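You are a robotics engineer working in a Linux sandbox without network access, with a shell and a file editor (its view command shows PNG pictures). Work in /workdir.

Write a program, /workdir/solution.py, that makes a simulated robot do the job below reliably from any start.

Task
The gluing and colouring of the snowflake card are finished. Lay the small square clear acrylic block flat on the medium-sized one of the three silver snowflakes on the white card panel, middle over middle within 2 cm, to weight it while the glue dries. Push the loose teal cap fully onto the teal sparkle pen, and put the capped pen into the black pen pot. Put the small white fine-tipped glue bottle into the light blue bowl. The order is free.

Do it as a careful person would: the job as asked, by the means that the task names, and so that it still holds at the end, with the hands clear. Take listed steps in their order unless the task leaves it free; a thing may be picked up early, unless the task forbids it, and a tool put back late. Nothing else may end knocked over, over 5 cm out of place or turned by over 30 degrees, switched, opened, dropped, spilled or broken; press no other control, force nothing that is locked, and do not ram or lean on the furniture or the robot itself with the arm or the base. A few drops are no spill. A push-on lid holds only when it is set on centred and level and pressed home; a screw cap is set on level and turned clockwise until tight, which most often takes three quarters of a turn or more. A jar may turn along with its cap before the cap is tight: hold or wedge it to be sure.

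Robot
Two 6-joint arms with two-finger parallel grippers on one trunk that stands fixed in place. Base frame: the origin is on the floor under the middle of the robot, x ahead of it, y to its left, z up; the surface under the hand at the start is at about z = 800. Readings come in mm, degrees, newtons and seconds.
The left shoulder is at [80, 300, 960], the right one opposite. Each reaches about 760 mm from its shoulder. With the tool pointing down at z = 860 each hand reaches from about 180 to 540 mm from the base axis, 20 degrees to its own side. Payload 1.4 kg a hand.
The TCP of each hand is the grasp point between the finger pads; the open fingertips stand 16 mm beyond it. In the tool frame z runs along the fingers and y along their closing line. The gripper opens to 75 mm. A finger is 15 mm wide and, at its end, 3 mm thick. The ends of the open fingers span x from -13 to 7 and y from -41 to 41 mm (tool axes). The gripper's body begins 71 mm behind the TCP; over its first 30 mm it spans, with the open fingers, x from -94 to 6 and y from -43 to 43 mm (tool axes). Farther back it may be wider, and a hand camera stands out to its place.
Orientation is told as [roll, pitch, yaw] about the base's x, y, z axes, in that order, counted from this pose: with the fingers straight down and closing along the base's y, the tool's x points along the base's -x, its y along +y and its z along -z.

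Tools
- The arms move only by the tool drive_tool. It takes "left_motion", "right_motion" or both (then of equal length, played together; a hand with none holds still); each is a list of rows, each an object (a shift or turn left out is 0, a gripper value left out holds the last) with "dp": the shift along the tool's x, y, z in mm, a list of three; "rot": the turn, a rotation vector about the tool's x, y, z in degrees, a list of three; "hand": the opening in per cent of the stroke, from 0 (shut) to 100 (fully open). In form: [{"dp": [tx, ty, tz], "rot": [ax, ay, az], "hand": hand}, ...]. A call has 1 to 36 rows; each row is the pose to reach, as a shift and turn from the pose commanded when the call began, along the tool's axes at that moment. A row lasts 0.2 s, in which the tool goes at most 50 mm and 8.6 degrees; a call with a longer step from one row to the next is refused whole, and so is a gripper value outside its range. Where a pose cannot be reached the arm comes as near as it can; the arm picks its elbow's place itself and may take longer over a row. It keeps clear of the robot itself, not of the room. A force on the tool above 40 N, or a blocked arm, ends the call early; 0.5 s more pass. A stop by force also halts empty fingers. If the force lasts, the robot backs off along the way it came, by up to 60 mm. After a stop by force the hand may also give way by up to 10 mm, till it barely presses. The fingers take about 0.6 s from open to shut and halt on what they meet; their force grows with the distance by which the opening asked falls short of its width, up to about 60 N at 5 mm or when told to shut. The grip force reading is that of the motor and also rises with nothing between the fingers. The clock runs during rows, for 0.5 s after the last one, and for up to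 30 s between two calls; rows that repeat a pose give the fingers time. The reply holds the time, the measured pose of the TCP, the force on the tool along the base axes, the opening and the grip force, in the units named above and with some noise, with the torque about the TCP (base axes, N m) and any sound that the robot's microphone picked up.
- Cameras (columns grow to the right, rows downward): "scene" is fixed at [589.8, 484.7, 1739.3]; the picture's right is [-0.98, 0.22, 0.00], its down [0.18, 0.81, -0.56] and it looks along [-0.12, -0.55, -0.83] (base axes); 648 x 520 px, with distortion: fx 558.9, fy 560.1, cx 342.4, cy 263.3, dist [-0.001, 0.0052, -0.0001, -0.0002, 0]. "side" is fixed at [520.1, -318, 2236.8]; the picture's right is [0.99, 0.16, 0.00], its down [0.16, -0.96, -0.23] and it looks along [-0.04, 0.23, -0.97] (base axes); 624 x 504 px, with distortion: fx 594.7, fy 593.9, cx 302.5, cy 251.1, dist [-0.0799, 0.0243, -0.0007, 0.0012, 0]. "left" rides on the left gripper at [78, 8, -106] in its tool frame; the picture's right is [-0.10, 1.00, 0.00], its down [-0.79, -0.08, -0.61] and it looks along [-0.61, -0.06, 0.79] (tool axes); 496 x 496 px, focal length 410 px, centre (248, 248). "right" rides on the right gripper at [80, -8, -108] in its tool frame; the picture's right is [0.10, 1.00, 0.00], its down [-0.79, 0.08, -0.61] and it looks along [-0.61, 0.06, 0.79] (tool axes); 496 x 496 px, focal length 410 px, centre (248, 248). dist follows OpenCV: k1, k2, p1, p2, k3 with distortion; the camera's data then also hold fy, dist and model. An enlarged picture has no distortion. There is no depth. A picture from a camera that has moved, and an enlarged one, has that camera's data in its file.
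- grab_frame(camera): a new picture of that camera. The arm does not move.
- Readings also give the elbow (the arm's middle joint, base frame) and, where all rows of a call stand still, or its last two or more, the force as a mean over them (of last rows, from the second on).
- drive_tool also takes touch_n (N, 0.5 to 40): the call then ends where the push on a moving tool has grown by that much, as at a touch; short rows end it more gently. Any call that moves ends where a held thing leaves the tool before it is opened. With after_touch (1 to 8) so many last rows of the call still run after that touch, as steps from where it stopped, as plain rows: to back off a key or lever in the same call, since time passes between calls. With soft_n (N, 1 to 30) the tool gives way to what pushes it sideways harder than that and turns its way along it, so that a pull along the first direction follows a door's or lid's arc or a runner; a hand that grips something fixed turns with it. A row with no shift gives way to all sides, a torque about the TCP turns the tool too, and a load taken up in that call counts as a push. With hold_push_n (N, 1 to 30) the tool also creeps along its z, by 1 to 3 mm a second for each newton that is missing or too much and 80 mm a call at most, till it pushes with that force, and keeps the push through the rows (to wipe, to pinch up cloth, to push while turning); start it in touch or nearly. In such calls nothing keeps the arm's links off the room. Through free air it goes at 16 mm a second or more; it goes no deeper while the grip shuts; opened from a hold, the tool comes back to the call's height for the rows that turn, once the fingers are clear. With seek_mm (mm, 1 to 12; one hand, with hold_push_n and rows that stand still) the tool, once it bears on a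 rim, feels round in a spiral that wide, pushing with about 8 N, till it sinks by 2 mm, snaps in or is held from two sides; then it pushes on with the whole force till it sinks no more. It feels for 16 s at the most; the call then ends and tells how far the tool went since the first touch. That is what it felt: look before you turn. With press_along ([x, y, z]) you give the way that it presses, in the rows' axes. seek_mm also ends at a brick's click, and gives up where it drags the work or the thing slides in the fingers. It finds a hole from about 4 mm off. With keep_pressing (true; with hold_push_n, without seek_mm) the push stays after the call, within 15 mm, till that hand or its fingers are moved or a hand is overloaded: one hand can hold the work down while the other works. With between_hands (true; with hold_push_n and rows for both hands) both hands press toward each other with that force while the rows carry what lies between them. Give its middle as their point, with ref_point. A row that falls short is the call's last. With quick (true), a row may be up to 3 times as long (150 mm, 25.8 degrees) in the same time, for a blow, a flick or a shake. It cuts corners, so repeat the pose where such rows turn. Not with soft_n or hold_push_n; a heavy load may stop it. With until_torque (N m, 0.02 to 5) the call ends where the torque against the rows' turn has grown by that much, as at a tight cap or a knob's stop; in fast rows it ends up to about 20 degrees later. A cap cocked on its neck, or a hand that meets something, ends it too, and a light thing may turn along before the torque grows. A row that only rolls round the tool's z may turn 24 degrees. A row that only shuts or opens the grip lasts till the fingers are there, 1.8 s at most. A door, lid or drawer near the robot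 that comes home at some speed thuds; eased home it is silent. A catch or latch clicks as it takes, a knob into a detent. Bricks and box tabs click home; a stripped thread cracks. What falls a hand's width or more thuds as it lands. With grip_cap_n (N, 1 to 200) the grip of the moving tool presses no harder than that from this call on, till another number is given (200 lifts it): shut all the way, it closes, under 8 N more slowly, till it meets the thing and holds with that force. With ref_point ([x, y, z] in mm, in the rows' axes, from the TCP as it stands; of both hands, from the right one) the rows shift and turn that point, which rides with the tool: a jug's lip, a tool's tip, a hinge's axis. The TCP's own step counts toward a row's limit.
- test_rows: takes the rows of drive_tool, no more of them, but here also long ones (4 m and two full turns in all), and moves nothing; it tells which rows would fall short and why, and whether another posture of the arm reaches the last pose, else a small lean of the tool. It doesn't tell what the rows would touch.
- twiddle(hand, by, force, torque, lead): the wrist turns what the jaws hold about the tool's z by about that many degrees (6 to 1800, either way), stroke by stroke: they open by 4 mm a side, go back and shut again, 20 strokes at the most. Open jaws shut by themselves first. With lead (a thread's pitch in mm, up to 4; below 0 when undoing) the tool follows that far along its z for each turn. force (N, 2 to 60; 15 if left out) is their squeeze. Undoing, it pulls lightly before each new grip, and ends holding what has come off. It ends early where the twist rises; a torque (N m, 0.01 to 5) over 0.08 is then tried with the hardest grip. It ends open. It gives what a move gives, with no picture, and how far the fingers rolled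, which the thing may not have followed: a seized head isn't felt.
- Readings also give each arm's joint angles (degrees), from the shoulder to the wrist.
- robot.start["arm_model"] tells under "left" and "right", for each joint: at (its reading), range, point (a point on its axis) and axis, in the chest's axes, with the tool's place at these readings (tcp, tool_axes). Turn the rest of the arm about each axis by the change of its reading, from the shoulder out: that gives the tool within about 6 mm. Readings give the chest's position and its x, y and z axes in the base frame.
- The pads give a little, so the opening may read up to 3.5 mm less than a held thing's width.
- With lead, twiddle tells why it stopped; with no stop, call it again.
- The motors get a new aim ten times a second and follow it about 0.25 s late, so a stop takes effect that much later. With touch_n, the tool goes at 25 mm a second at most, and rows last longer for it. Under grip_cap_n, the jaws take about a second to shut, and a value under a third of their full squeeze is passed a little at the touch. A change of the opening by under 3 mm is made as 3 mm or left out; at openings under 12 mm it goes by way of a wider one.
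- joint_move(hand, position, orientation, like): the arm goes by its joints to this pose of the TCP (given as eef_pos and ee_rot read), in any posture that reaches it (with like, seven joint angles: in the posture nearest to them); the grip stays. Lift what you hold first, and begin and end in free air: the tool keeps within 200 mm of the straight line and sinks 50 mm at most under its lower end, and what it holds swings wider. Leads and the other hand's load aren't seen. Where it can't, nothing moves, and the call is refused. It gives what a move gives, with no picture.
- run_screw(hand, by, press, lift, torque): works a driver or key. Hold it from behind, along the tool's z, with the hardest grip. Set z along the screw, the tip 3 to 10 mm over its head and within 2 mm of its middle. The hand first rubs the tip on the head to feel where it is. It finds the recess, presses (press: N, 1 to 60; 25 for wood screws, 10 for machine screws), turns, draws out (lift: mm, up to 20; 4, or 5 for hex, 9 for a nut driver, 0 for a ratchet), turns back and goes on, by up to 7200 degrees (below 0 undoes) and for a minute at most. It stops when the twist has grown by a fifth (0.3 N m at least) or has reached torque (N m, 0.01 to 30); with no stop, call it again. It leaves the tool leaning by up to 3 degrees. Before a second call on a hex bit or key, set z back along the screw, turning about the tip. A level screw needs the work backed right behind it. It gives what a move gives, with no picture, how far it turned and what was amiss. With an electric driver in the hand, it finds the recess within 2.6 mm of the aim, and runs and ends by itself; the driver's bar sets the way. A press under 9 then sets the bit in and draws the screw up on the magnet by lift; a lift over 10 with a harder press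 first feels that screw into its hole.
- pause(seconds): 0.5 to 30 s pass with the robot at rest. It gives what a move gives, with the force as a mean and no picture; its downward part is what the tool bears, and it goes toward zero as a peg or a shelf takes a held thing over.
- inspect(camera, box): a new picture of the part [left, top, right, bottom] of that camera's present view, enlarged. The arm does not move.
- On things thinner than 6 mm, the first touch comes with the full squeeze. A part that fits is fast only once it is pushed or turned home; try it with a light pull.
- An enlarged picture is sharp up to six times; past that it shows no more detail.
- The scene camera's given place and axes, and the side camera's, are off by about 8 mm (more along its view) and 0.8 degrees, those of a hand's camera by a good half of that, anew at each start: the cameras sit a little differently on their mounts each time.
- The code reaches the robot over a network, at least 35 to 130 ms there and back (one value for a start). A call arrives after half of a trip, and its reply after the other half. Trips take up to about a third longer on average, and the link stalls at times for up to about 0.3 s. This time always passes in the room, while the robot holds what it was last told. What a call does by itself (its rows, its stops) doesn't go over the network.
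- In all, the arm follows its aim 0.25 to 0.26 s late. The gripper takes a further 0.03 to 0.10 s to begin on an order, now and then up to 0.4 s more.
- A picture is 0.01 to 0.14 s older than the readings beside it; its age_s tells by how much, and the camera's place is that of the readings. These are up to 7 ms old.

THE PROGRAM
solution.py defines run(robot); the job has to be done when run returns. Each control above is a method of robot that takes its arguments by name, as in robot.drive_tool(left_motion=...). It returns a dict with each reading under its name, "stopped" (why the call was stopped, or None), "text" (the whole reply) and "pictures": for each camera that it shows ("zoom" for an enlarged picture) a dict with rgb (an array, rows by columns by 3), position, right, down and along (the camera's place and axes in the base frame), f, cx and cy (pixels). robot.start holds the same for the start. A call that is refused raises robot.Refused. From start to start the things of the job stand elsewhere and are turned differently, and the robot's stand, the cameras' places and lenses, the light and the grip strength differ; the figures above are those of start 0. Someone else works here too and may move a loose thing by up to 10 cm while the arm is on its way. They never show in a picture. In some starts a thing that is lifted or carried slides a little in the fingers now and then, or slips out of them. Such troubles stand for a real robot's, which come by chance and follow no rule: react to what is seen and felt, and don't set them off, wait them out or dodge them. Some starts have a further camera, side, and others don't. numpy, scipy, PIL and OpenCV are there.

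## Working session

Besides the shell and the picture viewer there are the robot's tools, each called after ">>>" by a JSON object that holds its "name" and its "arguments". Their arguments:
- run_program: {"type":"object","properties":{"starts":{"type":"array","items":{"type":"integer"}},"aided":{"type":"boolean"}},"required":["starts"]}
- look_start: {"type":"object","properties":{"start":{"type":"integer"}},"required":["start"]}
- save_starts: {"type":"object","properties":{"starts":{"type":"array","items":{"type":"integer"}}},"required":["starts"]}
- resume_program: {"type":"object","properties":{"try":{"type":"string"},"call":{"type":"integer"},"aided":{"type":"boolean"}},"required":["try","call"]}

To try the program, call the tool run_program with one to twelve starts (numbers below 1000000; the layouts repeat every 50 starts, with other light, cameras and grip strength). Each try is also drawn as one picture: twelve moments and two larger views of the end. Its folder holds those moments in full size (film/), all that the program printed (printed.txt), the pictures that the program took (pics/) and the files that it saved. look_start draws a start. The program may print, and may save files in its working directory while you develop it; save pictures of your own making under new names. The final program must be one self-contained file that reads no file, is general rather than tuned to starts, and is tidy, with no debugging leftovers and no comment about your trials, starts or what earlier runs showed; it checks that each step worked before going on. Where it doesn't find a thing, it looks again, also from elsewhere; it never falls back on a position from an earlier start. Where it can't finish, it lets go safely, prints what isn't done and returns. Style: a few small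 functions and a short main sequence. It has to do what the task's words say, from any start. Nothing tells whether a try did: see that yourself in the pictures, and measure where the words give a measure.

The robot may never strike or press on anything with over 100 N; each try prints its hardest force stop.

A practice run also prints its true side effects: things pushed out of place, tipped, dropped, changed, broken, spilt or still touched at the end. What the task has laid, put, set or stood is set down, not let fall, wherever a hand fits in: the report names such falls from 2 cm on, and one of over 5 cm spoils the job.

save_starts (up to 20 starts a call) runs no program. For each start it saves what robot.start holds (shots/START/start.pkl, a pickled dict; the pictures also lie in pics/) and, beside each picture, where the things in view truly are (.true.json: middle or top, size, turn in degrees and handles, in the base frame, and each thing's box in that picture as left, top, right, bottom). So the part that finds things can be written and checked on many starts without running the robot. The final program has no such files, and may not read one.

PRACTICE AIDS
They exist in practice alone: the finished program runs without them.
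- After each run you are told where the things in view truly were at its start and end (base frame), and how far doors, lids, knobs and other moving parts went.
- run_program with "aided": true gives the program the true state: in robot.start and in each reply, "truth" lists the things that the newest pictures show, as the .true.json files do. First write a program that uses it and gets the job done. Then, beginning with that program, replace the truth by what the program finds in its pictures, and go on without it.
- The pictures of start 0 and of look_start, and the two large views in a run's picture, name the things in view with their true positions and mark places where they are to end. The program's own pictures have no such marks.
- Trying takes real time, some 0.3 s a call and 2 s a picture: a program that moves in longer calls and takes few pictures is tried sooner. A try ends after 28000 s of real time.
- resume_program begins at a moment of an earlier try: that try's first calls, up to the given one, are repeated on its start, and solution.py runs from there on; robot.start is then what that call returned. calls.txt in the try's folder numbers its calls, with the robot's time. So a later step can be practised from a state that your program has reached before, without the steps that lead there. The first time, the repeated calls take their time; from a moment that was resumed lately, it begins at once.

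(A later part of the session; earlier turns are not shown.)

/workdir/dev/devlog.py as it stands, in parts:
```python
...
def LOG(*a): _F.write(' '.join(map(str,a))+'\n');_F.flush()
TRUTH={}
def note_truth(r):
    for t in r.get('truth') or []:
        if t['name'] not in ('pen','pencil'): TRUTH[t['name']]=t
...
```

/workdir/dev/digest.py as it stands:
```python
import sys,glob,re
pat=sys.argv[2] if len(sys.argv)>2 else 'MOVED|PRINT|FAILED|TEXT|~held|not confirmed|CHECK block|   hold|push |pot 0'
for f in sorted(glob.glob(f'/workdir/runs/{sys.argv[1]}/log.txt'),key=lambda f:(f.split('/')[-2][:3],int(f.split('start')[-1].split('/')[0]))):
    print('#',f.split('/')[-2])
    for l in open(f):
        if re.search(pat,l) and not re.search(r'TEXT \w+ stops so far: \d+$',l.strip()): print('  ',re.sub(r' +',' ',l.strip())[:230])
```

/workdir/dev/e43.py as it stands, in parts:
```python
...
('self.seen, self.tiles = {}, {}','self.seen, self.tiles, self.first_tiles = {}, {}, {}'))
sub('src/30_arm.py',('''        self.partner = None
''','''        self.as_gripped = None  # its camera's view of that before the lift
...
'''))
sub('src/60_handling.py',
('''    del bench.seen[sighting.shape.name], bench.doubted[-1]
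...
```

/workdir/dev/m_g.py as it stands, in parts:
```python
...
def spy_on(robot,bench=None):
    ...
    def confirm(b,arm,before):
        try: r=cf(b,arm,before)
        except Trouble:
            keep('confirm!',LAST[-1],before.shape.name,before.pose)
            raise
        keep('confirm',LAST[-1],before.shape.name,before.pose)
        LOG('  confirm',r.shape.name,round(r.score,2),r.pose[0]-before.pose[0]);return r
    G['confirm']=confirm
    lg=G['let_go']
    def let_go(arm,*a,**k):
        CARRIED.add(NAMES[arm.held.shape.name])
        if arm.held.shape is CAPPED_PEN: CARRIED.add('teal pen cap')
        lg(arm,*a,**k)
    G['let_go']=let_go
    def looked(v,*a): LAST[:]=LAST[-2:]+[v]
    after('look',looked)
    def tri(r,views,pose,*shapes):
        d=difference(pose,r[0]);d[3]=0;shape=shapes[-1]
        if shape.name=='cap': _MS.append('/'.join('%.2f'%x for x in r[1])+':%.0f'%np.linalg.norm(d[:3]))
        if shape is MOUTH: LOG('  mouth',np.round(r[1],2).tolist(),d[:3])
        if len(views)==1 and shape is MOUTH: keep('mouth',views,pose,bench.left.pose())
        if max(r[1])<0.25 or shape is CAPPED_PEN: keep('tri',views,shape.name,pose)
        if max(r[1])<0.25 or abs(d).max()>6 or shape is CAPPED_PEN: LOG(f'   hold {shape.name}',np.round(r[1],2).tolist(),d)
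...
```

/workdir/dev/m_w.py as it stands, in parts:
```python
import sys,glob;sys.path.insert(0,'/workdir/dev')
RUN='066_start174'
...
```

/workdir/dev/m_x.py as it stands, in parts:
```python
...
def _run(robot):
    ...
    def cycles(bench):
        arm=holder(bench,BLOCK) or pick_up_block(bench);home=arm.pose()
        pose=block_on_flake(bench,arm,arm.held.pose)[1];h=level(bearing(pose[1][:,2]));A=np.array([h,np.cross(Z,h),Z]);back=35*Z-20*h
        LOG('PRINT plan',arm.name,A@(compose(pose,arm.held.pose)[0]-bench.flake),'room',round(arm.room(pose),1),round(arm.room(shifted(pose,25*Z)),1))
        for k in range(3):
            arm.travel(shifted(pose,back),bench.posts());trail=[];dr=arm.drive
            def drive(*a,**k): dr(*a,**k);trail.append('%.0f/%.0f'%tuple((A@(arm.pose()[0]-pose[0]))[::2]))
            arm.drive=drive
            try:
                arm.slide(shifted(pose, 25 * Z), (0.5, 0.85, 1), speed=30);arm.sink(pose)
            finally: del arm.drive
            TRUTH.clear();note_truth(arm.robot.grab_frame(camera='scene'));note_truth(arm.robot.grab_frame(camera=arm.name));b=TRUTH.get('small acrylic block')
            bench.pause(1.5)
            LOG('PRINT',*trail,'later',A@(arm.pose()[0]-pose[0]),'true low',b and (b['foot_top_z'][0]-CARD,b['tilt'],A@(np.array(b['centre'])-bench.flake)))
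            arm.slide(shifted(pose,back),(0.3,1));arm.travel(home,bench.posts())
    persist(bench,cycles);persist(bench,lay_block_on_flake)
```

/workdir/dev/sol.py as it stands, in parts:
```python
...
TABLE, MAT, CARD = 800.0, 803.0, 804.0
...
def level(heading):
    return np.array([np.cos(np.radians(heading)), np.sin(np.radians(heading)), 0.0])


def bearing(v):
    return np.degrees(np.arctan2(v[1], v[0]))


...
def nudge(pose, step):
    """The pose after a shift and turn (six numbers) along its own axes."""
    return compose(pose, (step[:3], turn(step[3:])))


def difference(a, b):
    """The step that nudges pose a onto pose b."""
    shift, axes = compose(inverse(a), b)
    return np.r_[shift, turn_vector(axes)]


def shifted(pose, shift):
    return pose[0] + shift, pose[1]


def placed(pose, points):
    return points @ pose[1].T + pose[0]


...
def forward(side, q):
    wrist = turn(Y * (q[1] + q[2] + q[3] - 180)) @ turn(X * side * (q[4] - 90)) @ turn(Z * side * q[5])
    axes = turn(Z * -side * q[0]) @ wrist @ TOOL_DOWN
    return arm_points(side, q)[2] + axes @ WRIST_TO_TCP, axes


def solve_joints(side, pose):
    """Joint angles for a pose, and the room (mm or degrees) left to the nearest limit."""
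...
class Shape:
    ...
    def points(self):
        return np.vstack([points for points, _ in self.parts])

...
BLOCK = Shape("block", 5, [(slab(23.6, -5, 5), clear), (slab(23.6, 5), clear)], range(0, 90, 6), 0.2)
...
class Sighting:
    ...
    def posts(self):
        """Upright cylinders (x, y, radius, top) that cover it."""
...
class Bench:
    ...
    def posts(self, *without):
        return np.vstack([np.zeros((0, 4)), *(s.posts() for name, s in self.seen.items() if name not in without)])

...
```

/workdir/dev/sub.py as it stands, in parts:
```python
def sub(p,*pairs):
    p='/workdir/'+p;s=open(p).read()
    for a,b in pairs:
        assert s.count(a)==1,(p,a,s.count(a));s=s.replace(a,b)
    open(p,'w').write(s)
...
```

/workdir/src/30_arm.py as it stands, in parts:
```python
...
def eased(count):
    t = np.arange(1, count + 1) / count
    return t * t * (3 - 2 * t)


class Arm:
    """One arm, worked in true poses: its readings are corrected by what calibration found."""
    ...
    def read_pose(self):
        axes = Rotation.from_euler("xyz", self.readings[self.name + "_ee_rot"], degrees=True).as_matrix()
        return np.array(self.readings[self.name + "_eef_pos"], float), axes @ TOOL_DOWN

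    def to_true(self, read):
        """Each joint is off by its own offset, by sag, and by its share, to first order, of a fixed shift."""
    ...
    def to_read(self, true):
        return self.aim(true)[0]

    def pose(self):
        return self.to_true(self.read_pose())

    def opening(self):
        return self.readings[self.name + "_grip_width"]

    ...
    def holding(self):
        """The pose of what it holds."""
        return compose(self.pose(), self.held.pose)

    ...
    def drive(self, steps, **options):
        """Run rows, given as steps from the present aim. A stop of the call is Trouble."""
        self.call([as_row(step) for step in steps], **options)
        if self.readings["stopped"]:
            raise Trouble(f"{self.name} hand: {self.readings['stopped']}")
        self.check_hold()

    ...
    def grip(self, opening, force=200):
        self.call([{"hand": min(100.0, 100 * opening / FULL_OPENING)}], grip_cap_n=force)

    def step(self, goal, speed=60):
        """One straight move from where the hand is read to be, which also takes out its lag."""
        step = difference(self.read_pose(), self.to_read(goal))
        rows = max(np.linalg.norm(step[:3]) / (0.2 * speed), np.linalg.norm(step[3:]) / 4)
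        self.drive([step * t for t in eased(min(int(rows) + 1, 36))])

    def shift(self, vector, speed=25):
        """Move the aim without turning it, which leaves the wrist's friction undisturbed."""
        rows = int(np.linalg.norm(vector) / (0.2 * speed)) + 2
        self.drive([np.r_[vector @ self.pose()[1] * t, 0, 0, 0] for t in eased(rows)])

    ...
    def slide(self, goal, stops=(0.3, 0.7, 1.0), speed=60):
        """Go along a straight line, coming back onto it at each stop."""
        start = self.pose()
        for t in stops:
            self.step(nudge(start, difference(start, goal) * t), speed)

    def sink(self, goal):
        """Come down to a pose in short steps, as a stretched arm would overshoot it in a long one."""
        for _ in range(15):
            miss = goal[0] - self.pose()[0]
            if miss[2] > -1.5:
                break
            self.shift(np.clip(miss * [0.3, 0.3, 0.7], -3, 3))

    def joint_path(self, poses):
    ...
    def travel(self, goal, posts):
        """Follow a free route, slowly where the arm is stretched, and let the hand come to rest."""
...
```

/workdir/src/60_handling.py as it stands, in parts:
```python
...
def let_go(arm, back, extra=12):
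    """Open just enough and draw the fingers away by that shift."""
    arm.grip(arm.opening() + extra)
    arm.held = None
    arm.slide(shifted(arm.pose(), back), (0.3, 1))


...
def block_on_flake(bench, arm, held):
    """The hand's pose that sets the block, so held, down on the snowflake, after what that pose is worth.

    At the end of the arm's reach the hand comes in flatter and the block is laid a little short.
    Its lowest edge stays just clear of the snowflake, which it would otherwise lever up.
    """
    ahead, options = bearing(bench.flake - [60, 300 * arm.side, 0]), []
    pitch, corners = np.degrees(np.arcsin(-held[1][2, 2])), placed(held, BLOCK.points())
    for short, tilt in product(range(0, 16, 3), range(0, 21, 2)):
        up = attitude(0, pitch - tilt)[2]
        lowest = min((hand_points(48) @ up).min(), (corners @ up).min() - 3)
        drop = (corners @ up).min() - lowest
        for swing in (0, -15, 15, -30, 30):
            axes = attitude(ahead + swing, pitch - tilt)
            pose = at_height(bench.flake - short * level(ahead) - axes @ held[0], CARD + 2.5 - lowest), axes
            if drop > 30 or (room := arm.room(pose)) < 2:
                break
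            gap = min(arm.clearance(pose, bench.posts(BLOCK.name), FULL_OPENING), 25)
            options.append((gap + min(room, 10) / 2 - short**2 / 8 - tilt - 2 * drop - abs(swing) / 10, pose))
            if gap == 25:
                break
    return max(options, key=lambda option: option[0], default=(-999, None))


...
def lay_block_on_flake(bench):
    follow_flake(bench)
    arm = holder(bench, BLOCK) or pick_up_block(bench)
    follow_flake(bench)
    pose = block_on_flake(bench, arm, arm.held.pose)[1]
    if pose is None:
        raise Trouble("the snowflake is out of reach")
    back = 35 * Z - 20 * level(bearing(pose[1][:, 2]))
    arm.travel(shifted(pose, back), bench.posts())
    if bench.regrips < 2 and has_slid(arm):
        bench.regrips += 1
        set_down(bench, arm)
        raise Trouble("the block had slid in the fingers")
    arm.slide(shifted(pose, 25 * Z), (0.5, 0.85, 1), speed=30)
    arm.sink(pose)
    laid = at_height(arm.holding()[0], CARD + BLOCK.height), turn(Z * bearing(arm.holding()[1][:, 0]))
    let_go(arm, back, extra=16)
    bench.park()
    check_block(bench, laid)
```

```bash
cd /workdir; python3 dev/digest.py '068*' 'MOVED|PRINT|CRASH|TEXT|CHECK block' | grep -v "joint 4 at its end" | cut -c1-230
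```

```text
# 068_start111
   PRINT plan left [-9. -0. 38.8] room 13.9 1.5
   PRINT -10/31 -3/27 -6/14 -4/13 -3/11 -3/11 -3/9 -3/6 -3/3 -5/1 later [-5.8 1. -0.6] true low (27.0, 15, array([-18.2, -2.6, 38. ]))
   ~MOVED teal sparkle pen [495. 199. 806.] -> [390. 216. 806.] yaw 171.0 tilt 90 between 229s and 249s
   PRINT -8/30 -3/26 -7/8 -6/12 -10/2 -27/-25 later [-20.4 1.4 -10.8] true low (33.0, 15, array([-20.4, -2.2, 44. ]))
   TEXT left stopped in row 3 (left hand): the arm was blocked; the commanded pose is now the measured one
   253s PRINT Setback: left hand: stopped in row 3 (left hand): the arm was blocked; the commanded pose is now the measured one.
   PRINT plan left [-9. -0. 38.8] room 13.9 1.5
   PRINT -11/27 -6/19 0/28 -1/20 0/21 1/23 2/23 2/24 2/23 2/22 2/18 0/9 0/6 -0/3 -0/2 -0/-0 later [-0.2 0.3 -0.3] true low (26.0, 17, array([-13.1, -2.1, 38. ]))
   TEXT left heard: thud stopped in row 9 (left hand): the held thing left the tool; the commanded pose is now the measured one
   296s PRINT Setback: left hand: stopped in row 9 (left hand): the held thing left the tool; the commanded pose is now the measured one.
   TEXT left stopped in row 3 (left hand): the arm was blocked (hand on something outside); the commanded pose is now the measured one
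   327s PRINT Setback: left hand: stopped in row 3 (left hand): the arm was blocked (hand on something outside); the commanded pose is now the measured one.
   ~MOVED teal pen cap [560. 230. 820.] -> [576. 231. 806.] yaw -87.0 tilt 90 between 318s and 340s
   PRINT plan left [-12. -0. 29.9] room 6.1 -7.8
   PRINT -10/31 -4/24 -5/18 -9/13 -10/9 -25/-17 later [-22. -0.3 -12.5] true low (29.0, 16, array([-18.8, -0.6, 40. ]))
   TEXT left stopped in row 3 (left hand): the arm was blocked; the commanded pose is now the measured one
   380s PRINT Setback: left hand: stopped in row 3 (left hand): the arm was blocked; the commanded pose is now the measured one.
   PRINT plan left [-12. -0. 24.1] room 3.3 -13.2
   PRINT -9/32 -6/18 -15/10 -36/-20 later [-27.7 -0.1 3.4] true low (94.0, 18, array([ 6.8, -2.5, 106. ]))
   TEXT left stopped in row 4 (left hand): the arm was blocked; the commanded pose is now the measured one
   449s PRINT Setback: left hand: stopped in row 4 (left hand): the arm was blocked; the commanded pose is now the measured one.
   PRINT plan left [-12. -0. 24.1] room 3.3 -13.2
   PRINT -11/27 -8/16 -6/22 -8/18 -27/-4 later [-22.2 -0.4 -1.3] true low (35.0, 11, array([-24.8, -1.4, 44. ]))
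   TEXT left stopped in row 3 (left hand): the arm was blocked; the commanded pose is now the measured one
   474s PRINT Setback: left hand: stopped in row 3 (left hand): the arm was blocked; the commanded pose is now the measured one.
   PRINT plan left [-12. -0. 24.1] room 3.3 -13.2
   PRINT -10/30 -10/11 -14/-2 later [-8.7 -0.7 13.7] true low (63.0, 14, array([-3.6, -2.4, 74. ]))
   PRINT -10/28 -9/12 -12/10 -23/-6 later [-17.6 -1. 7.3] true low (48.0, 12, array([-13.4, -1.2, 58. ]))
   TEXT left stopped in row 3 (left hand): the arm was blocked; the commanded pose is now the measured one
   517s PRINT Setback: left hand: stopped in row 3 (left hand): the arm was blocked; the commanded pose is now the measured one.
   CHECK block 0.57 seen [-4.4 0.8 5. ] true [-4. 1. 5.]
# 068_start129
   PRINT plan left [-3. -0. 13.] room 4.3 1.6
   PRINT -10/30 -2/27 0/24 0/23 -4/4 2/19 1/15 -2/-1 later [-2.6 -0.1 -1. ] true low (5.0, 4, array([-7.1, -2. , 11. ]))
   PRINT -9/31 -2/26 -2/16 -0/22 0/21 -1/11 -1/9 -0/6 -2/-2 later [-2.2 -0.4 -1.8] true low (4.0, 4, array([-7.1, -2. , 10. ]))
   PRINT -10/30 -1/27 -0/25 -0/20 -4/7 1/17 -0/14 1/10 -2/-4 later [-1.8 -0.7 -3.7] true low (2.0, 4, array([-6.7, -2.9, 8. ]))
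   CHECK block 0.59 seen [-2.8 0.5 5. ] true [-3. -1. 5.]
# 068_start133
   PRINT plan left [-3. 0. 13.] room 2.2 -0.4
   PRINT -9/33 -4/27 -1/22 -1/23 -2/16 -1/15 -3/6 -2/8 -2/6 -2/-11 later [-0.4 -2.6 -5.7] true low (5.0, 6, array([-2.8, 1.5, 12. ]))
   PRINT -10/29 -3/28 -0/24 -2/17 -2/13 -1/15 -1/14 -3/-1 later [-2.6 0.2 -1.3] true low (4.0, 5, array([-5.9, 1.2, 12. ]))
   PRINT -9/32 -3/23 2/28 2/28 -3/8 1/20 2/20 -1/6 2/9 -1/-3 later [-0.9 0.7 -2.8] true low (3.0, 5, array([-5.5, 0.3, 10. ]))
   CHECK block 0.47 seen [-2.8 4.2 5. ] true [-5. 5. 5.]
# 068_start136
   PRINT plan left [-3. 0. 13.] room 2.3 -1.6
   PRINT -11/26 -3/26 -1/20 -1/21 -3/5 0/19 -3/4 -0/10 -0/9 -1/5 -0/0 later [-0.2 -0.1 -0.3] true low (6.0, 6, array([-6.5, -3.6, 14. ]))
   TEXT left left hand out of reach, approached as far as the arm can: row 2 (row 2: the arm is stretched; short by 4.0 mm and 0.0 degrees)
   PRINT -10/31 -3/26 -3/19 -5/12 -6/7 -3/7 -3/5 -2/6 -1/7 0/8 1/8 0/5 -0/-0 later [ 0.8 0.6 -0.4] true low (7.0, 5, array([-6.5, -3.6, 14. ]))
   PRINT -8/33 -3/26 -2/21 -2/21 -2/20 -2/17 -2/14 -2/8 -2/5 -2/3 -2/-1 later [-1.4 -0.1 -1.3] true low (5.0, 5, array([-7.4, -4. , 12. ]))
   CHECK block 0.51 seen [-4.8 1.2 5. ] true [-5. 0. 5.]
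# 068_start173
   PRINT plan left [-3. -0. 10.6] room 10.1 6.0
   PRINT -11/29 -2/27 -1/24 0/22 0/20 1/20 -0/14 0/12 1/11 0/7 1/5 0/0 later [0.3 0.5 0.3] true low (3.0, 1, array([ 1.1, -5.2, 8. ]))
   PRINT -10/31 -4/26 1/25 1/22 1/18 1/17 0/13 0/11 2/10 0/3 1/4 1/-2 later [ 0.7 0.7 -2. ] true low (0.0, 1, array([ 0.7, -4.3, 6. ]))
   PRINT -11/30 -3/28 0/24 1/23 1/21 1/16 -1/9 -0/10 2/9 1/4 0/-1 later [ 0.4 0.4 -0.8] true low (2.0, 1, array([ 0.7, -4.3, 7. ]))
   291s PRINT Setback: the block had slid in the fingers.
   347s PRINT Setback: the block had slid in the fingers.
   CHECK block 0.46 seen [ 0.5 -1.8 5. ] true [ 1. -3. 5.]
# 068_start174
   PRINT plan right [-9. -0. 21.7] room 4.4 2.2
   PRINT -9/30 -2/28 -1/25 0/23 -0/22 -0/16 -0/15 1/14 -0/8 -0/5 -0/2 0/2 -0/-1 later [-0.1 -0.5 -0.4] true low (11.0, 14, array([-10.3, -0.3, 22. ]))
   PRINT -9/32 -2/25 -0/26 -1/26 -1/15 -0/13 -1/9 -1/9 1/10 -0/3 -0/-1 later [-0.2 -0.1 -0.2] true low (11.0, 13, array([-10.3, -0.3, 22. ]))
   PRINT -9/32 -2/27 0/25 1/23 -0/17 -1/13 -1/9 -1/9 0/9 0/6 1/4 1/2 1/1 later [ 0.4 -0.3 0.5] true low (13.0, 14, array([-9. , 0.2, 23. ]))
   CHECK block 0.43 seen [-5.6 -2.2 5. ] true [-6. -2. 5.]
# 068_start175
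   222s PRINT Setback: the left hand misses the block.
   ~MOVED small acrylic block [558. -5. 805.] -> [487. 20. 805.] yaw 170.0 tilt 0 between 212s and 235s
   PRINT plan left [-9. 0. 22.3] room 12.6 8.4
   PRINT -8/32 -2/30 -1/22 -1/21 -1/18 -1/15 -1/13 -1/8 -0/8 -1/2 -1/2 -0/2 0/1 later [0.1 0.2 0.7] true low (17.0, 4, array([-12.5, -0.6, 24. ]))
   PRINT -9/31 -1/30 -0/22 -1/20 -1/18 -1/15 -0/11 -1/9 -0/6 -0/4 -0/1 later [-0.1 1.3 0.7] true low (17.0, 4, array([-12.5, -0.6, 24. ]))
   PRINT -8/32 -2/29 -0/24 -1/21 -1/20 -0/17 -0/15 -0/11 -0/8 -0/5 -0/2 -1/0 later [-0.6 1.1 0.2] true low (17.0, 4, array([-12.5, -0.6, 24. ]))
   364s PRINT Setback: the block had slid in the fingers.
   TEXT left stopped in row 2 (left hand): the arm was blocked (hand on something outside); the commanded pose is now the measured one
   406s PRINT Setback: left hand: stopped in row 2 (left hand): the arm was blocked (hand on something outside); the commanded pose is now the measured one.
   416s PRINT Setback: no hand can get at the block.
   432s PRINT Setback: no hand can get at the block.
   448s PRINT Setback: no hand can get at the block.
   460s PRINT Setback: no hand can get at the block.
# 068_start178
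   PRINT plan left [-3. -0. 12.1] room 9.2 6.1
   PRINT -12/24 -2/28 -1/24 -0/23 0/17 -0/16 -0/13 1/12 1/8 2/7 2/4 3/0 later [ 1.8 0.5 -1.4] true low (4.0, 3, array([-4.1, -3. , 11. ]))
   PRINT -9/31 -4/26 1/24 1/24 1/23 1/18 0/14 1/13 2/12 2/8 1/3 -0/-3 later [-0.6 0.8 -3. ] true low (3.0, 3, array([-7.3, -2.9, 9. ]))
   PRINT -9/31 -3/25 -0/25 0/23 0/21 0/18 1/18 2/16 1/12 1/8 0/3 1/3 -0/-2 later [-0.1 0.9 -1.9] true low (4.0, 2, array([-6.3, -2.6, 11. ]))
   CHECK block 0.47 seen [-2.2 -1.7 5. ] true [-3. -1. 5.]
```

```bash
cd /workdir; python3 - <<'E'
import sys;sys.path.insert(0,'/workdir/dev')
from sub import sub
sub('src/30_arm.py',
('''    def sink(self, goal):
        """Come down to a pose in short steps, as a stretched arm would overshoot it in a long one."""
        for _ in range(15):
            miss = goal[0] - self.pose()[0]
            if miss[2] > -1.5:
                break
            self.shift(np.clip(miss * [0.3, 0.3, 0.7], -3, 3))
''','''    def hoisted(self, read, height):
        """The read pose after the shoulder alone has raised it by about this height."""
        q = solve_joints(self.side, read)[0]
        angle = np.degrees(height / np.hypot(read[0][0] - 80, read[0][1] - 300 * self.side))
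        return nudge(read, difference(forward(self.side, q), forward(self.side, q - angle * np.eye(6)[1])))

    def hoist(self, height):
        """Rise or sink by the shoulder alone. A stretched arm lurches whenever its elbow has to reverse."""
        step = difference(self.read_pose(), self.hoisted(self.read_pose(), height))
        self.drive([step * t for t in eased(int(abs(height) / 6) + 2)])

    def sink(self, goal):
        """Come over a pose, then down to it in short, measured steps."""
        self.slide(self.to_true(self.hoisted(self.to_read(goal), 35)), (0.5, 0.85, 1), speed=30)
        for _ in range(15):
            left = self.pose()[0][2] - goal[0][2]
            if left < 1:
                break
            self.hoist(-min(left, 2 + left / 4))
'''))
sub('src/60_handling.py',
('''    arm.slide(shifted(pose, 25 * Z), (0.5, 0.85, 1), speed=30)
    arm.sink(pose)
''','''    arm.sink(pose)
'''))
s=open('dev/m_x.py').read()
s=s.replace("arm.slide(shifted(pose, 25 * Z), (0.5, 0.85, 1), speed=30);arm.sink(pose)","arm.sink(pose)")
s=s.replace("            arm.slide(shifted(pose,back),(0.3,1));arm.travel(home,bench.posts())","            arm.hoist(30);z=A@(arm.pose()[0]-pose[0]);arm.slide(shifted(pose,back),(0.3,1));LOG('PRINT up',z);arm.travel(home,bench.posts())")
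open('dev/m_x.py','w').write(s)
E
dev/build.sh m_x.py
```

```text
UNDEFINED tweak in run
```

>>> {"name": "run_program", "arguments": {"starts": [129,136,111,175,133,173], "aided": true}}

```text
start 129: the program ran to its end; ended at 303 s after 176 calls; force stops 0; side effects: none; picture: runs/069_start129/film.png
truly, at the start (base frame, mm): small acrylic block middle [521.0, -43.0, 805.0], turned -5.0 degrees; medium silver snowflake middle [727.0, 3.0, 804.0], turned -88.0 degrees; teal sparkle pen middle [495.0, 99.0, 806.0], turned -90.0 degrees; pen pot middle [446.0, 286.0, 849.0], turned 162.0 degrees; fine-tip glue bottle middle [575.0, -120.0, 812.0], turned -90.0 degrees; blue sorting bowl middle [443.0, -253.0, 821.0], turned -157.0 degrees; pen middle [420.0, 296.0, 875.0], turned -16.0 degrees; pencil middle [422.0, 265.0, 889.0], turned 43.0 degrees; pen middle [439.0, 314.0, 875.0], turned -78.0 degrees; pen middle [451.0, 258.0, 875.0], turned 98.0 degrees; marker pen middle [461.0, 279.0, 871.0], turned -92.0 degrees; pencil middle [470.0, 308.0, 889.0], turned -136.0 degrees; silver sparkle pen middle [664.0, -368.0, 806.0], turned 95.0 degrees; glue nozzle middle [615.0, -120.0, 812.0], turned -90.0 degrees; silver pen cap middle [669.0, -424.0, 806.0], turned 95.0 degrees; teal pen cap middle [560.0, 130.0, 820.0], turned -90.0 degrees
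truly, at the end (base frame, mm): small acrylic block middle [723.0, 2.0, 809.0], turned -24.0 degrees; medium silver snowflake middle [727.0, 2.0, 804.0], turned -88.0 degrees; teal sparkle pen middle [495.0, 99.0, 806.0], turned -90.0 degrees; pen pot middle [446.0, 286.0, 849.0], turned 162.0 degrees; fine-tip glue bottle middle [575.0, -120.0, 812.0], turned -90.0 degrees; blue sorting bowl middle [443.0, -253.0, 821.0], turned -157.0 degrees; pencil middle [422.0, 265.0, 889.0], turned 43.0 degrees; pen middle [420.0, 296.0, 875.0], turned -16.0 degrees; pen middle [439.0, 314.0, 875.0], turned -78.0 degrees; pencil middle [470.0, 308.0, 889.0], turned -136.0 degrees; pen middle [451.0, 258.0, 875.0], turned 98.0 degrees; marker pen middle [461.0, 279.0, 871.0], turned -92.0 degrees; teal pen cap middle [560.0, 130.0, 820.0], turned -90.0 degrees

start 136: the program ran to its end; ended at 291 s after 192 calls; force stops 0; side effects: none; picture: runs/069_start136/film.png
truly, at the start (base frame, mm): small acrylic block middle [511.0, -67.0, 805.0], turned -3.0 degrees; medium silver snowflake middle [727.0, 3.0, 804.0], turned -88.0 degrees; teal sparkle pen middle [495.0, 99.0, 806.0], turned -90.0 degrees; pen pot middle [459.0, 303.0, 849.0], turned 176.0 degrees; fine-tip glue bottle middle [575.0, -120.0, 812.0], turned -90.0 degrees; blue sorting bowl middle [413.0, -255.0, 821.0], turned 165.0 degrees; pen middle [431.0, 306.0, 875.0], turned -2.0 degrees; pencil middle [441.0, 276.0, 889.0], turned 57.0 degrees; pen middle [445.0, 328.0, 875.0], turned -64.0 degrees; pen middle [471.0, 277.0, 875.0], turned 112.0 degrees; marker pen middle [475.0, 300.0, 871.0], turned -77.0 degrees; pencil middle [476.0, 330.0, 889.0], turned -122.0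 degrees; silver sparkle pen middle [664.0, -368.0, 806.0], turned 95.0 degrees; glue nozzle middle [615.0, -120.0, 812.0], turned -90.0 degrees; silver pen cap middle [669.0, -424.0, 806.0], turned 95.0 degrees; teal pen cap middle [560.0, 130.0, 820.0], turned -90.0 degrees
truly, at the end (base frame, mm): small acrylic block middle [720.0, 4.0, 809.0], turned -24.0 degrees; medium silver snowflake middle [727.0, 3.0, 804.0], turned -88.0 degrees; teal sparkle pen middle [495.0, 99.0, 806.0], turned -90.0 degrees; pen pot middle [459.0, 303.0, 849.0], turned 176.0 degrees; fine-tip glue bottle middle [575.0, -120.0, 812.0], turned -90.0 degrees; blue sorting bowl middle [413.0, -255.0, 821.0], turned 165.0 degrees; pencil middle [441.0, 276.0, 889.0], turned 57.0 degrees; pen middle [431.0, 306.0, 875.0], turned -2.0 degrees; pen middle [445.0, 328.0, 875.0], turned -64.0 degrees; pencil middle [476.0, 330.0, 889.0], turned -122.0 degrees; pen middle [471.0, 277.0, 875.0], turned 112.0 degrees; marker pen middle [475.0, 300.0, 871.0], turned -77.0 degrees; teal pen cap middle [560.0, 130.0, 820.0], turned -90.0 degrees

start 111: the program ran to its end; ended at 295 s after 182 calls; force stops 0; side effects: none; picture: runs/069_start111/film.png
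truly, at the start (base frame, mm): small acrylic block middle [492.0, 82.0, 805.0], turned -117.0 degrees; medium silver snowflake middle [727.0, 103.0, 804.0], turned -88.0 degrees; teal sparkle pen middle [495.0, 199.0, 806.0], turned -90.0 degrees; pen pot middle [424.0, 323.0, 849.0], turned -99.0 degrees; fine-tip glue bottle middle [575.0, -20.0, 812.0], turned -90.0 degrees; blue sorting bowl middle [455.0, -242.0, 821.0], turned 102.0 degrees; pencil middle [449.0, 303.0, 889.0], turned 142.0 degrees; pen middle [451.0, 332.0, 875.0], turned -163.0 degrees; pen middle [419.0, 295.0, 875.0], turned 83.0 degrees; marker pen middle [429.0, 339.0, 871.0], turned 7.0 degrees; pen middle [398.0, 312.0, 875.0], turned 21.0 degrees; pencil middle [399.0, 343.0, 889.0], turned -37.0 degrees; teal pen cap middle [560.0, 230.0, 820.0], turned -90.0 degrees; large acrylic block middle [655.0, 375.0, 806.0], turned -82.0 degrees; white background card middle [670.0, 500.0, 800.0], turned -94.0 degrees; silver sparkle pen middle [664.0, -268.0, 806.0], turned 95.0 degrees
truly, at the end (base frame, mm): small acrylic block middle [714.0, 105.0, 809.0], turned -106.0 degrees; medium silver snowflake middle [727.0, 103.0, 804.0], turned -88.0 degrees; teal sparkle pen middle [495.0, 199.0, 806.0], turned -90.0 degrees; pen pot middle [424.0, 323.0, 849.0], turned -99.0 degrees; fine-tip glue bottle middle [575.0, -20.0, 812.0], turned -90.0 degrees; blue sorting bowl middle [455.0, -242.0, 821.0], turned 102.0 degrees; pencil middle [399.0, 343.0, 889.0], turned -37.0 degrees; pen middle [398.0, 312.0, 875.0], turned 21.0 degrees; pen middle [419.0, 295.0, 875.0], turned 83.0 degrees; pencil middle [449.0, 303.0, 889.0], turned 142.0 degrees; marker pen middle [429.0, 339.0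, 871.0], turned 7.0 degrees; pen middle [451.0, 332.0, 875.0], turned -163.0 degrees; teal pen cap middle [560.0, 230.0, 820.0], turned -90.0 degrees

start 175: the program ran to its end; ended at 311 s after 191 calls; force stops 0; side effects: none; picture: runs/069_start175/film.png
truly, at the start (base frame, mm): small acrylic block middle [558.0, -5.0, 805.0], turned 165.0 degrees; medium silver snowflake middle [727.0, 53.0, 804.0], turned -88.0 degrees; teal sparkle pen middle [495.0, 149.0, 806.0], turned -90.0 degrees; pen pot middle [545.0, 379.0, 849.0], turned 73.0 degrees; fine-tip glue bottle middle [575.0, -70.0, 812.0], turned -90.0 degrees; blue sorting bowl middle [483.0, -210.0, 821.0], turned 47.0 degrees; pen middle [517.0, 373.0, 875.0], turned 9.0 degrees; marker pen middle [538.0, 364.0, 871.0], turned 180.0 degrees; pencil middle [523.0, 402.0, 889.0], turned -46.0 degrees; pencil middle [567.0, 356.0, 889.0], turned 135.0 degrees; pen middle [554.0, 406.0, 875.0], turned -105.0 degrees; pen middle [573.0, 387.0, 875.0], turned -167.0 degrees; teal pen cap middle [560.0, 180.0, 820.0], turned -90.0 degrees; large acrylic block middle [655.0, 325.0, 806.0], turned -82.0 degrees; silver sparkle pen middle [664.0, -318.0, 806.0], turned 95.0 degrees; silver pen cap middle [669.0, -374.0, 806.0], turned 95.0 degrees
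truly, at the end (base frame, mm): small acrylic block middle [718.0, 57.0, 809.0], turned 159.0 degrees; medium silver snowflake middle [727.0, 52.0, 804.0], turned -88.0 degrees; teal sparkle pen middle [495.0, 149.0, 806.0], turned -90.0 degrees; pen pot middle [545.0, 379.0, 849.0], turned 73.0 degrees; fine-tip glue bottle middle [575.0, -70.0, 812.0], turned -90.0 degrees; blue sorting bowl middle [483.0, -210.0, 821.0], turned 47.0 degrees; pencil middle [523.0, 402.0, 889.0], turned -46.0 degrees; pen middle [517.0, 373.0, 875.0], turned 9.0 degrees; marker pen middle [538.0, 364.0, 871.0], turned 180.0 degrees; pencil middle [567.0, 356.0, 889.0], turned 135.0 degrees; pen middle [554.0, 406.0, 875.0], turned -105.0 degrees; pen middle [573.0, 387.0, 875.0], turned -167.0 degrees; teal pen cap middle [560.0, 180.0, 820.0], turned -90.0 degrees

start 133: the program ran to its end; ended at 280 s after 179 calls; force stops 0; side effects: none; picture: runs/069_start133/film.png
truly, at the start (base frame, mm): small acrylic block middle [584.0, -53.0, 805.0], turned -15.0 degrees; medium silver snowflake middle [727.0, 3.0, 804.0], turned -88.0 degrees; teal sparkle pen middle [495.0, 99.0, 806.0], turned -90.0 degrees; pen pot middle [520.0, 251.0, 849.0], turned 130.0 degrees; fine-tip glue bottle middle [575.0, -120.0, 812.0], turned -90.0 degrees; blue sorting bowl middle [541.0, -339.0, 821.0], turned 139.0 degrees; pencil middle [489.0, 245.0, 889.0], turned 11.0 degrees; pen middle [502.0, 273.0, 875.0], turned -48.0 degrees; pen middle [510.0, 225.0, 875.0], turned 66.0 degrees; pen middle [528.0, 278.0, 875.0], turned -110.0 degrees; marker pen middle [529.0, 237.0, 871.0], turned -123.0 degrees; pencil middle [551.0, 257.0, 889.0], turned -168.0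 degrees; silver sparkle pen middle [664.0, -368.0, 806.0], turned 95.0 degrees; glue nozzle middle [615.0, -120.0, 812.0], turned -90.0 degrees; teal pen cap middle [560.0, 130.0, 820.0], turned -90.0 degrees; silver pen cap middle [669.0, -424.0, 806.0], turned 95.0 degrees
truly, at the end (base frame, mm): small acrylic block middle [722.0, 5.0, 809.0], turned -23.0 degrees; medium silver snowflake middle [727.0, 2.0, 804.0], turned -88.0 degrees; teal sparkle pen middle [495.0, 99.0, 806.0], turned -90.0 degrees; pen pot middle [520.0, 251.0, 849.0], turned 130.0 degrees; fine-tip glue bottle middle [575.0, -120.0, 812.0], turned -90.0 degrees; blue sorting bowl middle [541.0, -339.0, 821.0], turned 139.0 degrees; pencil middle [489.0, 245.0, 889.0], turned 11.0 degrees; pen middle [502.0, 273.0, 875.0], turned -48.0 degrees; pen middle [528.0, 278.0, 875.0], turned -110.0 degrees; pen middle [510.0, 225.0, 875.0], turned 66.0 degrees; pencil middle [551.0, 257.0, 889.0], turned -168.0 degrees; marker pen middle [529.0, 237.0, 871.0], turned -123.0 degrees; teal pen cap middle [560.0, 130.0, 820.0], turned -90.0 degrees

start 173: the program ran to its end; ended at 349 s after 224 calls; force stops 0; side effects: none; picture: runs/069_start173/film.png
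truly, at the start (base frame, mm): small acrylic block middle [496.0, 95.0, 805.0], turned 100.0 degrees; medium silver snowflake middle [677.0, 53.0, 804.0], turned -88.0 degrees; teal sparkle pen middle [445.0, 149.0, 806.0], turned -90.0 degrees; pen pot middle [477.0, 382.0, 849.0], turned 26.0 degrees; fine-tip glue bottle middle [525.0, -70.0, 812.0], turned -90.0 degrees; blue sorting bowl middle [377.0, -157.0, 821.0], turned -167.0 degrees; marker pen middle [461.0, 377.0, 871.0], turned 132.0 degrees; pencil middle [475.0, 350.0, 889.0], turned 88.0 degrees; pen middle [454.0, 399.0, 875.0], turned -38.0 degrees; pen middle [501.0, 367.0, 875.0], turned 146.0 degrees; pencil middle [479.0, 414.0, 889.0], turned -93.0 degrees; pen middle [503.0, 393.0, 875.0], turned -152.0 degrees; silver sparkle pen middle [614.0, -318.0, 806.0], turned 95.0 degrees; teal pen cap middle [510.0, 180.0, 820.0], turned -90.0 degrees; silver pen cap middle [619.0, -374.0, 806.0], turned 95.0 degrees; gold sparkle pen middle [651.0, -322.0, 806.0], turned 98.0 degrees
truly, at the end (base frame, mm): small acrylic block middle [679.0, 50.0, 809.0], turned 68.0 degrees; medium silver snowflake middle [677.0, 53.0, 804.0], turned -88.0 degrees; teal sparkle pen middle [445.0, 149.0, 806.0], turned -90.0 degrees; pen pot middle [477.0, 382.0, 849.0], turned 26.0 degrees; fine-tip glue bottle middle [525.0, -70.0, 812.0], turned -90.0 degrees; blue sorting bowl middle [377.0, -157.0, 821.0], turned -167.0 degrees; pencil middle [475.0, 350.0, 889.0], turned 88.0 degrees; pen middle [454.0, 399.0, 875.0], turned -38.0 degrees; marker pen middle [461.0, 377.0, 871.0], turned 132.0 degrees; pencil middle [479.0, 414.0, 889.0], turned -93.0 degrees; pen middle [501.0, 367.0, 875.0],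 turned 146.0 degrees; pen middle [503.0, 393.0, 875.0], turned -152.0 degrees; teal pen cap middle [510.0, 180.0, 820.0], turned -90.0 degrees; large acrylic block middle [605.0, 325.0, 806.0], turned -82.0 degrees; silver sparkle pen middle [614.0, -318.0, 806.0], turned 95.0 degrees; silver pen cap middle [619.0, -374.0, 806.0], turned 95.0 degrees
```

```bash
cd /workdir; python3 dev/digest.py '069*' 'MOVED|PRINT|CRASH|TEXT|CHECK block' | grep -v "joint 4 at its end" | cut -c1-230
```

```text
# 069_start111
   PRINT plan left [-12. 0. 32.9] room 8.8 -2.7
   PRINT -8/33 2/38 3/32 5/27 3/18 1/7 1/6 1/4 0/-0 later [ 0.2 0.2 -1.1] true low (21.0, 14, array([-19.3, -2. , 31. ]))
   PRINT up [1.5 0.1 5.7]
   PRINT -7/34 1/33 4/34 5/31 3/20 2/15 1/8 0/3 0/2 -0/-2 later [-0.4 1.7 -2.2] true low (20.0, 14, array([-19.9, -0.1, 30. ]))
   PRINT up [1.4 1.3 9.9]
   PRINT -7/34 1/35 5/35 5/28 3/16 3/13 2/9 1/3 -0/-3 later [-0.5 0. -3.5] true low (18.0, 14, array([-20. , -3.3, 29. ]))
   PRINT up [1.6 0.3 8.9]
   CHECK block 0.48 seen [-13.7 2.9 5. ] true [-13. 2. 5.]
# 069_start129
   PRINT plan left [-3. 0. 13.] room 3.8 1.1
   PRINT -7/35 2/34 6/34 3/19 4/18 1/4 -1/-3 later [-0.5 1.1 -2.6] true low (3.0, 6, array([-5. , -1.2, 11. ]))
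   PRINT up [ 3.1 1.2 15.7]
   PRINT -8/35 3/35 6/34 5/24 2/14 4/13 3/8 2/3 1/-3 later [ 0.9 0.1 -2.1] true low (5.0, 6, array([-3.3, -2.6, 12. ]))
   PRINT up [ 4.1 0.6 17. ]
   PRINT -6/38 2/33 6/35 3/22 3/17 1/7 1/4 -1/-2 later [-1.3 0.2 -2.5] true low (4.0, 6, array([-5.1, -3.4, 11. ]))
   PRINT up [ 3.3 0.3 18.7]
   CHECK block 0.58 seen [-3.5 -0.4 5. ] true [-4. 0. 5.]
# 069_start133
   PRINT plan left [-6. 0. 13.] room 4.1 1.3
   PRINT -8/32 2/33 7/35 5/23 3/14 2/9 2/8 1/5 -2/-6 later [-1.8 -0.7 -6.1] true low (0.0, 5, array([-10.2, 0.3, 7. ]))
   PRINT up [ 3.6 -0.2 13.1]
   PRINT -5/35 1/34 7/35 4/23 5/20 4/11 4/9 2/2 1/-1 later [ 1. 0.5 -1.3] true low (5.0, 6, array([-7.5, 1.5, 13. ]))
   PRINT up [ 4.4 0.5 13.7]
   PRINT -8/34 4/37 7/34 4/21 4/16 3/10 2/7 1/3 0/-2 later [ 0.3 0.2 -1.7] true low (5.0, 6, array([-8. , 0.2, 12. ]))
   PRINT up [ 2.5 0.9 10.1]
   CHECK block 0.44 seen [-5. 2.8 5. ] true [-5. 3. 5.]
# 069_start136
   PRINT plan left [-6. -0. 15.4] room 4.4 1.9
   PRINT -7/33 3/36 7/35 5/26 3/15 2/11 2/7 0/-0 later [0.8 0.6 1.6] true low (7.0, 8, array([-8.1, -2.9, 15. ]))
   PRINT up [ 2.4 0.5 11.1]
   PRINT -5/38 2/34 6/35 6/28 2/14 2/9 0/5 0/2 -0/-1 later [-0.2 0.4 -1.3] true low (6.0, 8, array([-9. , -3.3, 14. ]))
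   PRINT up [ 2.4 0.4 11.9]
   PRINT -5/36 1/35 6/34 5/24 4/16 2/10 2/9 2/5 1/1 later [ 0.3 -0. 0.1] true low (7.0, 8, array([-7.7, -3.8, 16. ]))
   PRINT up [ 1.6 -0.1 7.7]
   CHECK block 0.45 seen [-6.7 1. 5. ] true [-7. 1. 5.]
# 069_start173
   PRINT plan left [-3. -0. 10.7] room 10.5 6.4
   PRINT -6/36 0/34 7/35 6/27 5/18 3/10 4/9 3/6 2/-1 later [ 1.7 0.7 -1.5] true low (3.0, 1, array([ 1.9, -4.5, 8. ]))
   PRINT up [2.3 0.6 5.4]
   PRINT -8/35 3/35 5/34 4/23 4/17 3/12 2/6 1/3 1/-0 later [ 1. -0.4 0.1] true low (5.0, 0, array([ 1. , -4.8, 10. ]))
   PRINT up [ 5.2 1. 14.3]
   PRINT -7/36 1/33 8/34 5/24 4/16 5/13 3/7 3/5 3/3 1/-2 later [ 0.8 0.5 -2.5] true low (2.0, 1, array([ 0.6, -3.9, 7. ]))
   PRINT up [2.1 0.6 4.9]
   284s PRINT Setback: the block had slid in the fingers.
   CHECK block 0.45 seen [ 1.8 -1.9 5. ] true [ 2. -3. 5.]
# 069_start175
   PRINT plan left [-6. 0. 22.7] room 12.8 6.4
   PRINT -8/35 6/40 6/38 4/25 3/16 2/9 1/5 1/4 0/1 later [0.4 0.5 0.5] true low (15.0, 10, array([-9.9, -1.1, 24. ]))
   PRINT up [0.8 1.4 6. ]
   PRINT -8/31 2/37 6/37 5/27 5/21 3/14 2/5 1/3 1/-0 later [ 1.2 -0.3 -0.4] true low (14.0, 10, array([-9. , -0.8, 23. ]))
   PRINT up [1.2 0.1 3.6]
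   PRINT -7/34 3/39 5/30 6/27 4/19 3/13 2/7 1/1 1/1 later [1.4 1.2 0.9] true low (15.0, 10, array([-9.9, -1.1, 24. ]))
   PRINT up [1.8 1.4 5.4]
   CHECK block 0.47 seen [-8.9 3.8 5. ] true [-9. 5. 5.]
```

```bash
cd /workdir; python3 - <<'E'
import sys;sys.path.insert(0,'/workdir/dev')
from sub import sub
sub('src/30_arm.py',
('''        step = difference(self.read_pose(), self.hoisted(self.read_pose(), height))
        self.drive([step * t for t in eased(int(abs(height) / 6) + 2)])
''','''        read = self.read_pose()
        self.drive([difference(read, self.hoisted(read, height * t)) for t in eased(int(abs(height) / 6) + 2)])
'''),
('''            left = self.pose()[0][2] - goal[0][2]
            if left < 1:
                break
            self.hoist(-min(left, 2 + left / 4))
''','''            rest = self.pose()[0][2] - goal[0][2]
            if rest < 3:
                break
            self.hoist(-1 - rest / 4)
'''),
('''    def step(self, goal, speed=60):''','''    def release(self, extra):
        self.grip(self.opening() + extra)
        self.held = None

    def step(self, goal, speed=60):'''))
sub('src/60_handling.py',
('''    arm.grip(arm.opening() + extra)
    arm.held = None
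''','''    arm.release(extra)
'''),
('''    back = 35 * Z - 20 * level(bearing(pose[1][:, 2]))
    arm.travel(shifted(pose, back), bench.posts())
''','''    arm.travel(shifted(pose, 40 * Z - 20 * level(bearing(pose[1][:, 2]))), bench.posts())
'''),
('''    let_go(arm, back, extra=16)
''','''    arm.release(16)
    arm.hoist(70)
'''),
("(corners @ up).min() - 3)","(corners @ up).min() - 4)"))
for f in ('m_g','m_ns','m_ns2'):
    sub(f'dev/{f}.py',
('''    lg=G['let_go']
    def let_go(arm,*a,**k):
''','''    lg=Arm.release
    def let_go(arm,*a,**k):
        if arm.held.shape is BLOCK and np.linalg.norm(arm.holding()[0]-bench.flake)<60:
            note_truth(arm.robot.grab_frame(camera=arm.name));b=TRUTH.get('small acrylic block');LOG('CHECK low',round(placed(arm.holding(),BLOCK.points())[:,2].min()-CARD,1),'true',b and (b['foot_top_z'][0]-CARD,b['tilt']))
'''),("    G['let_go']=let_go\n","    Arm.release=let_go\n"))
E
dev/build.sh m_g.py
```

```text
UNDEFINED tweak in run
```

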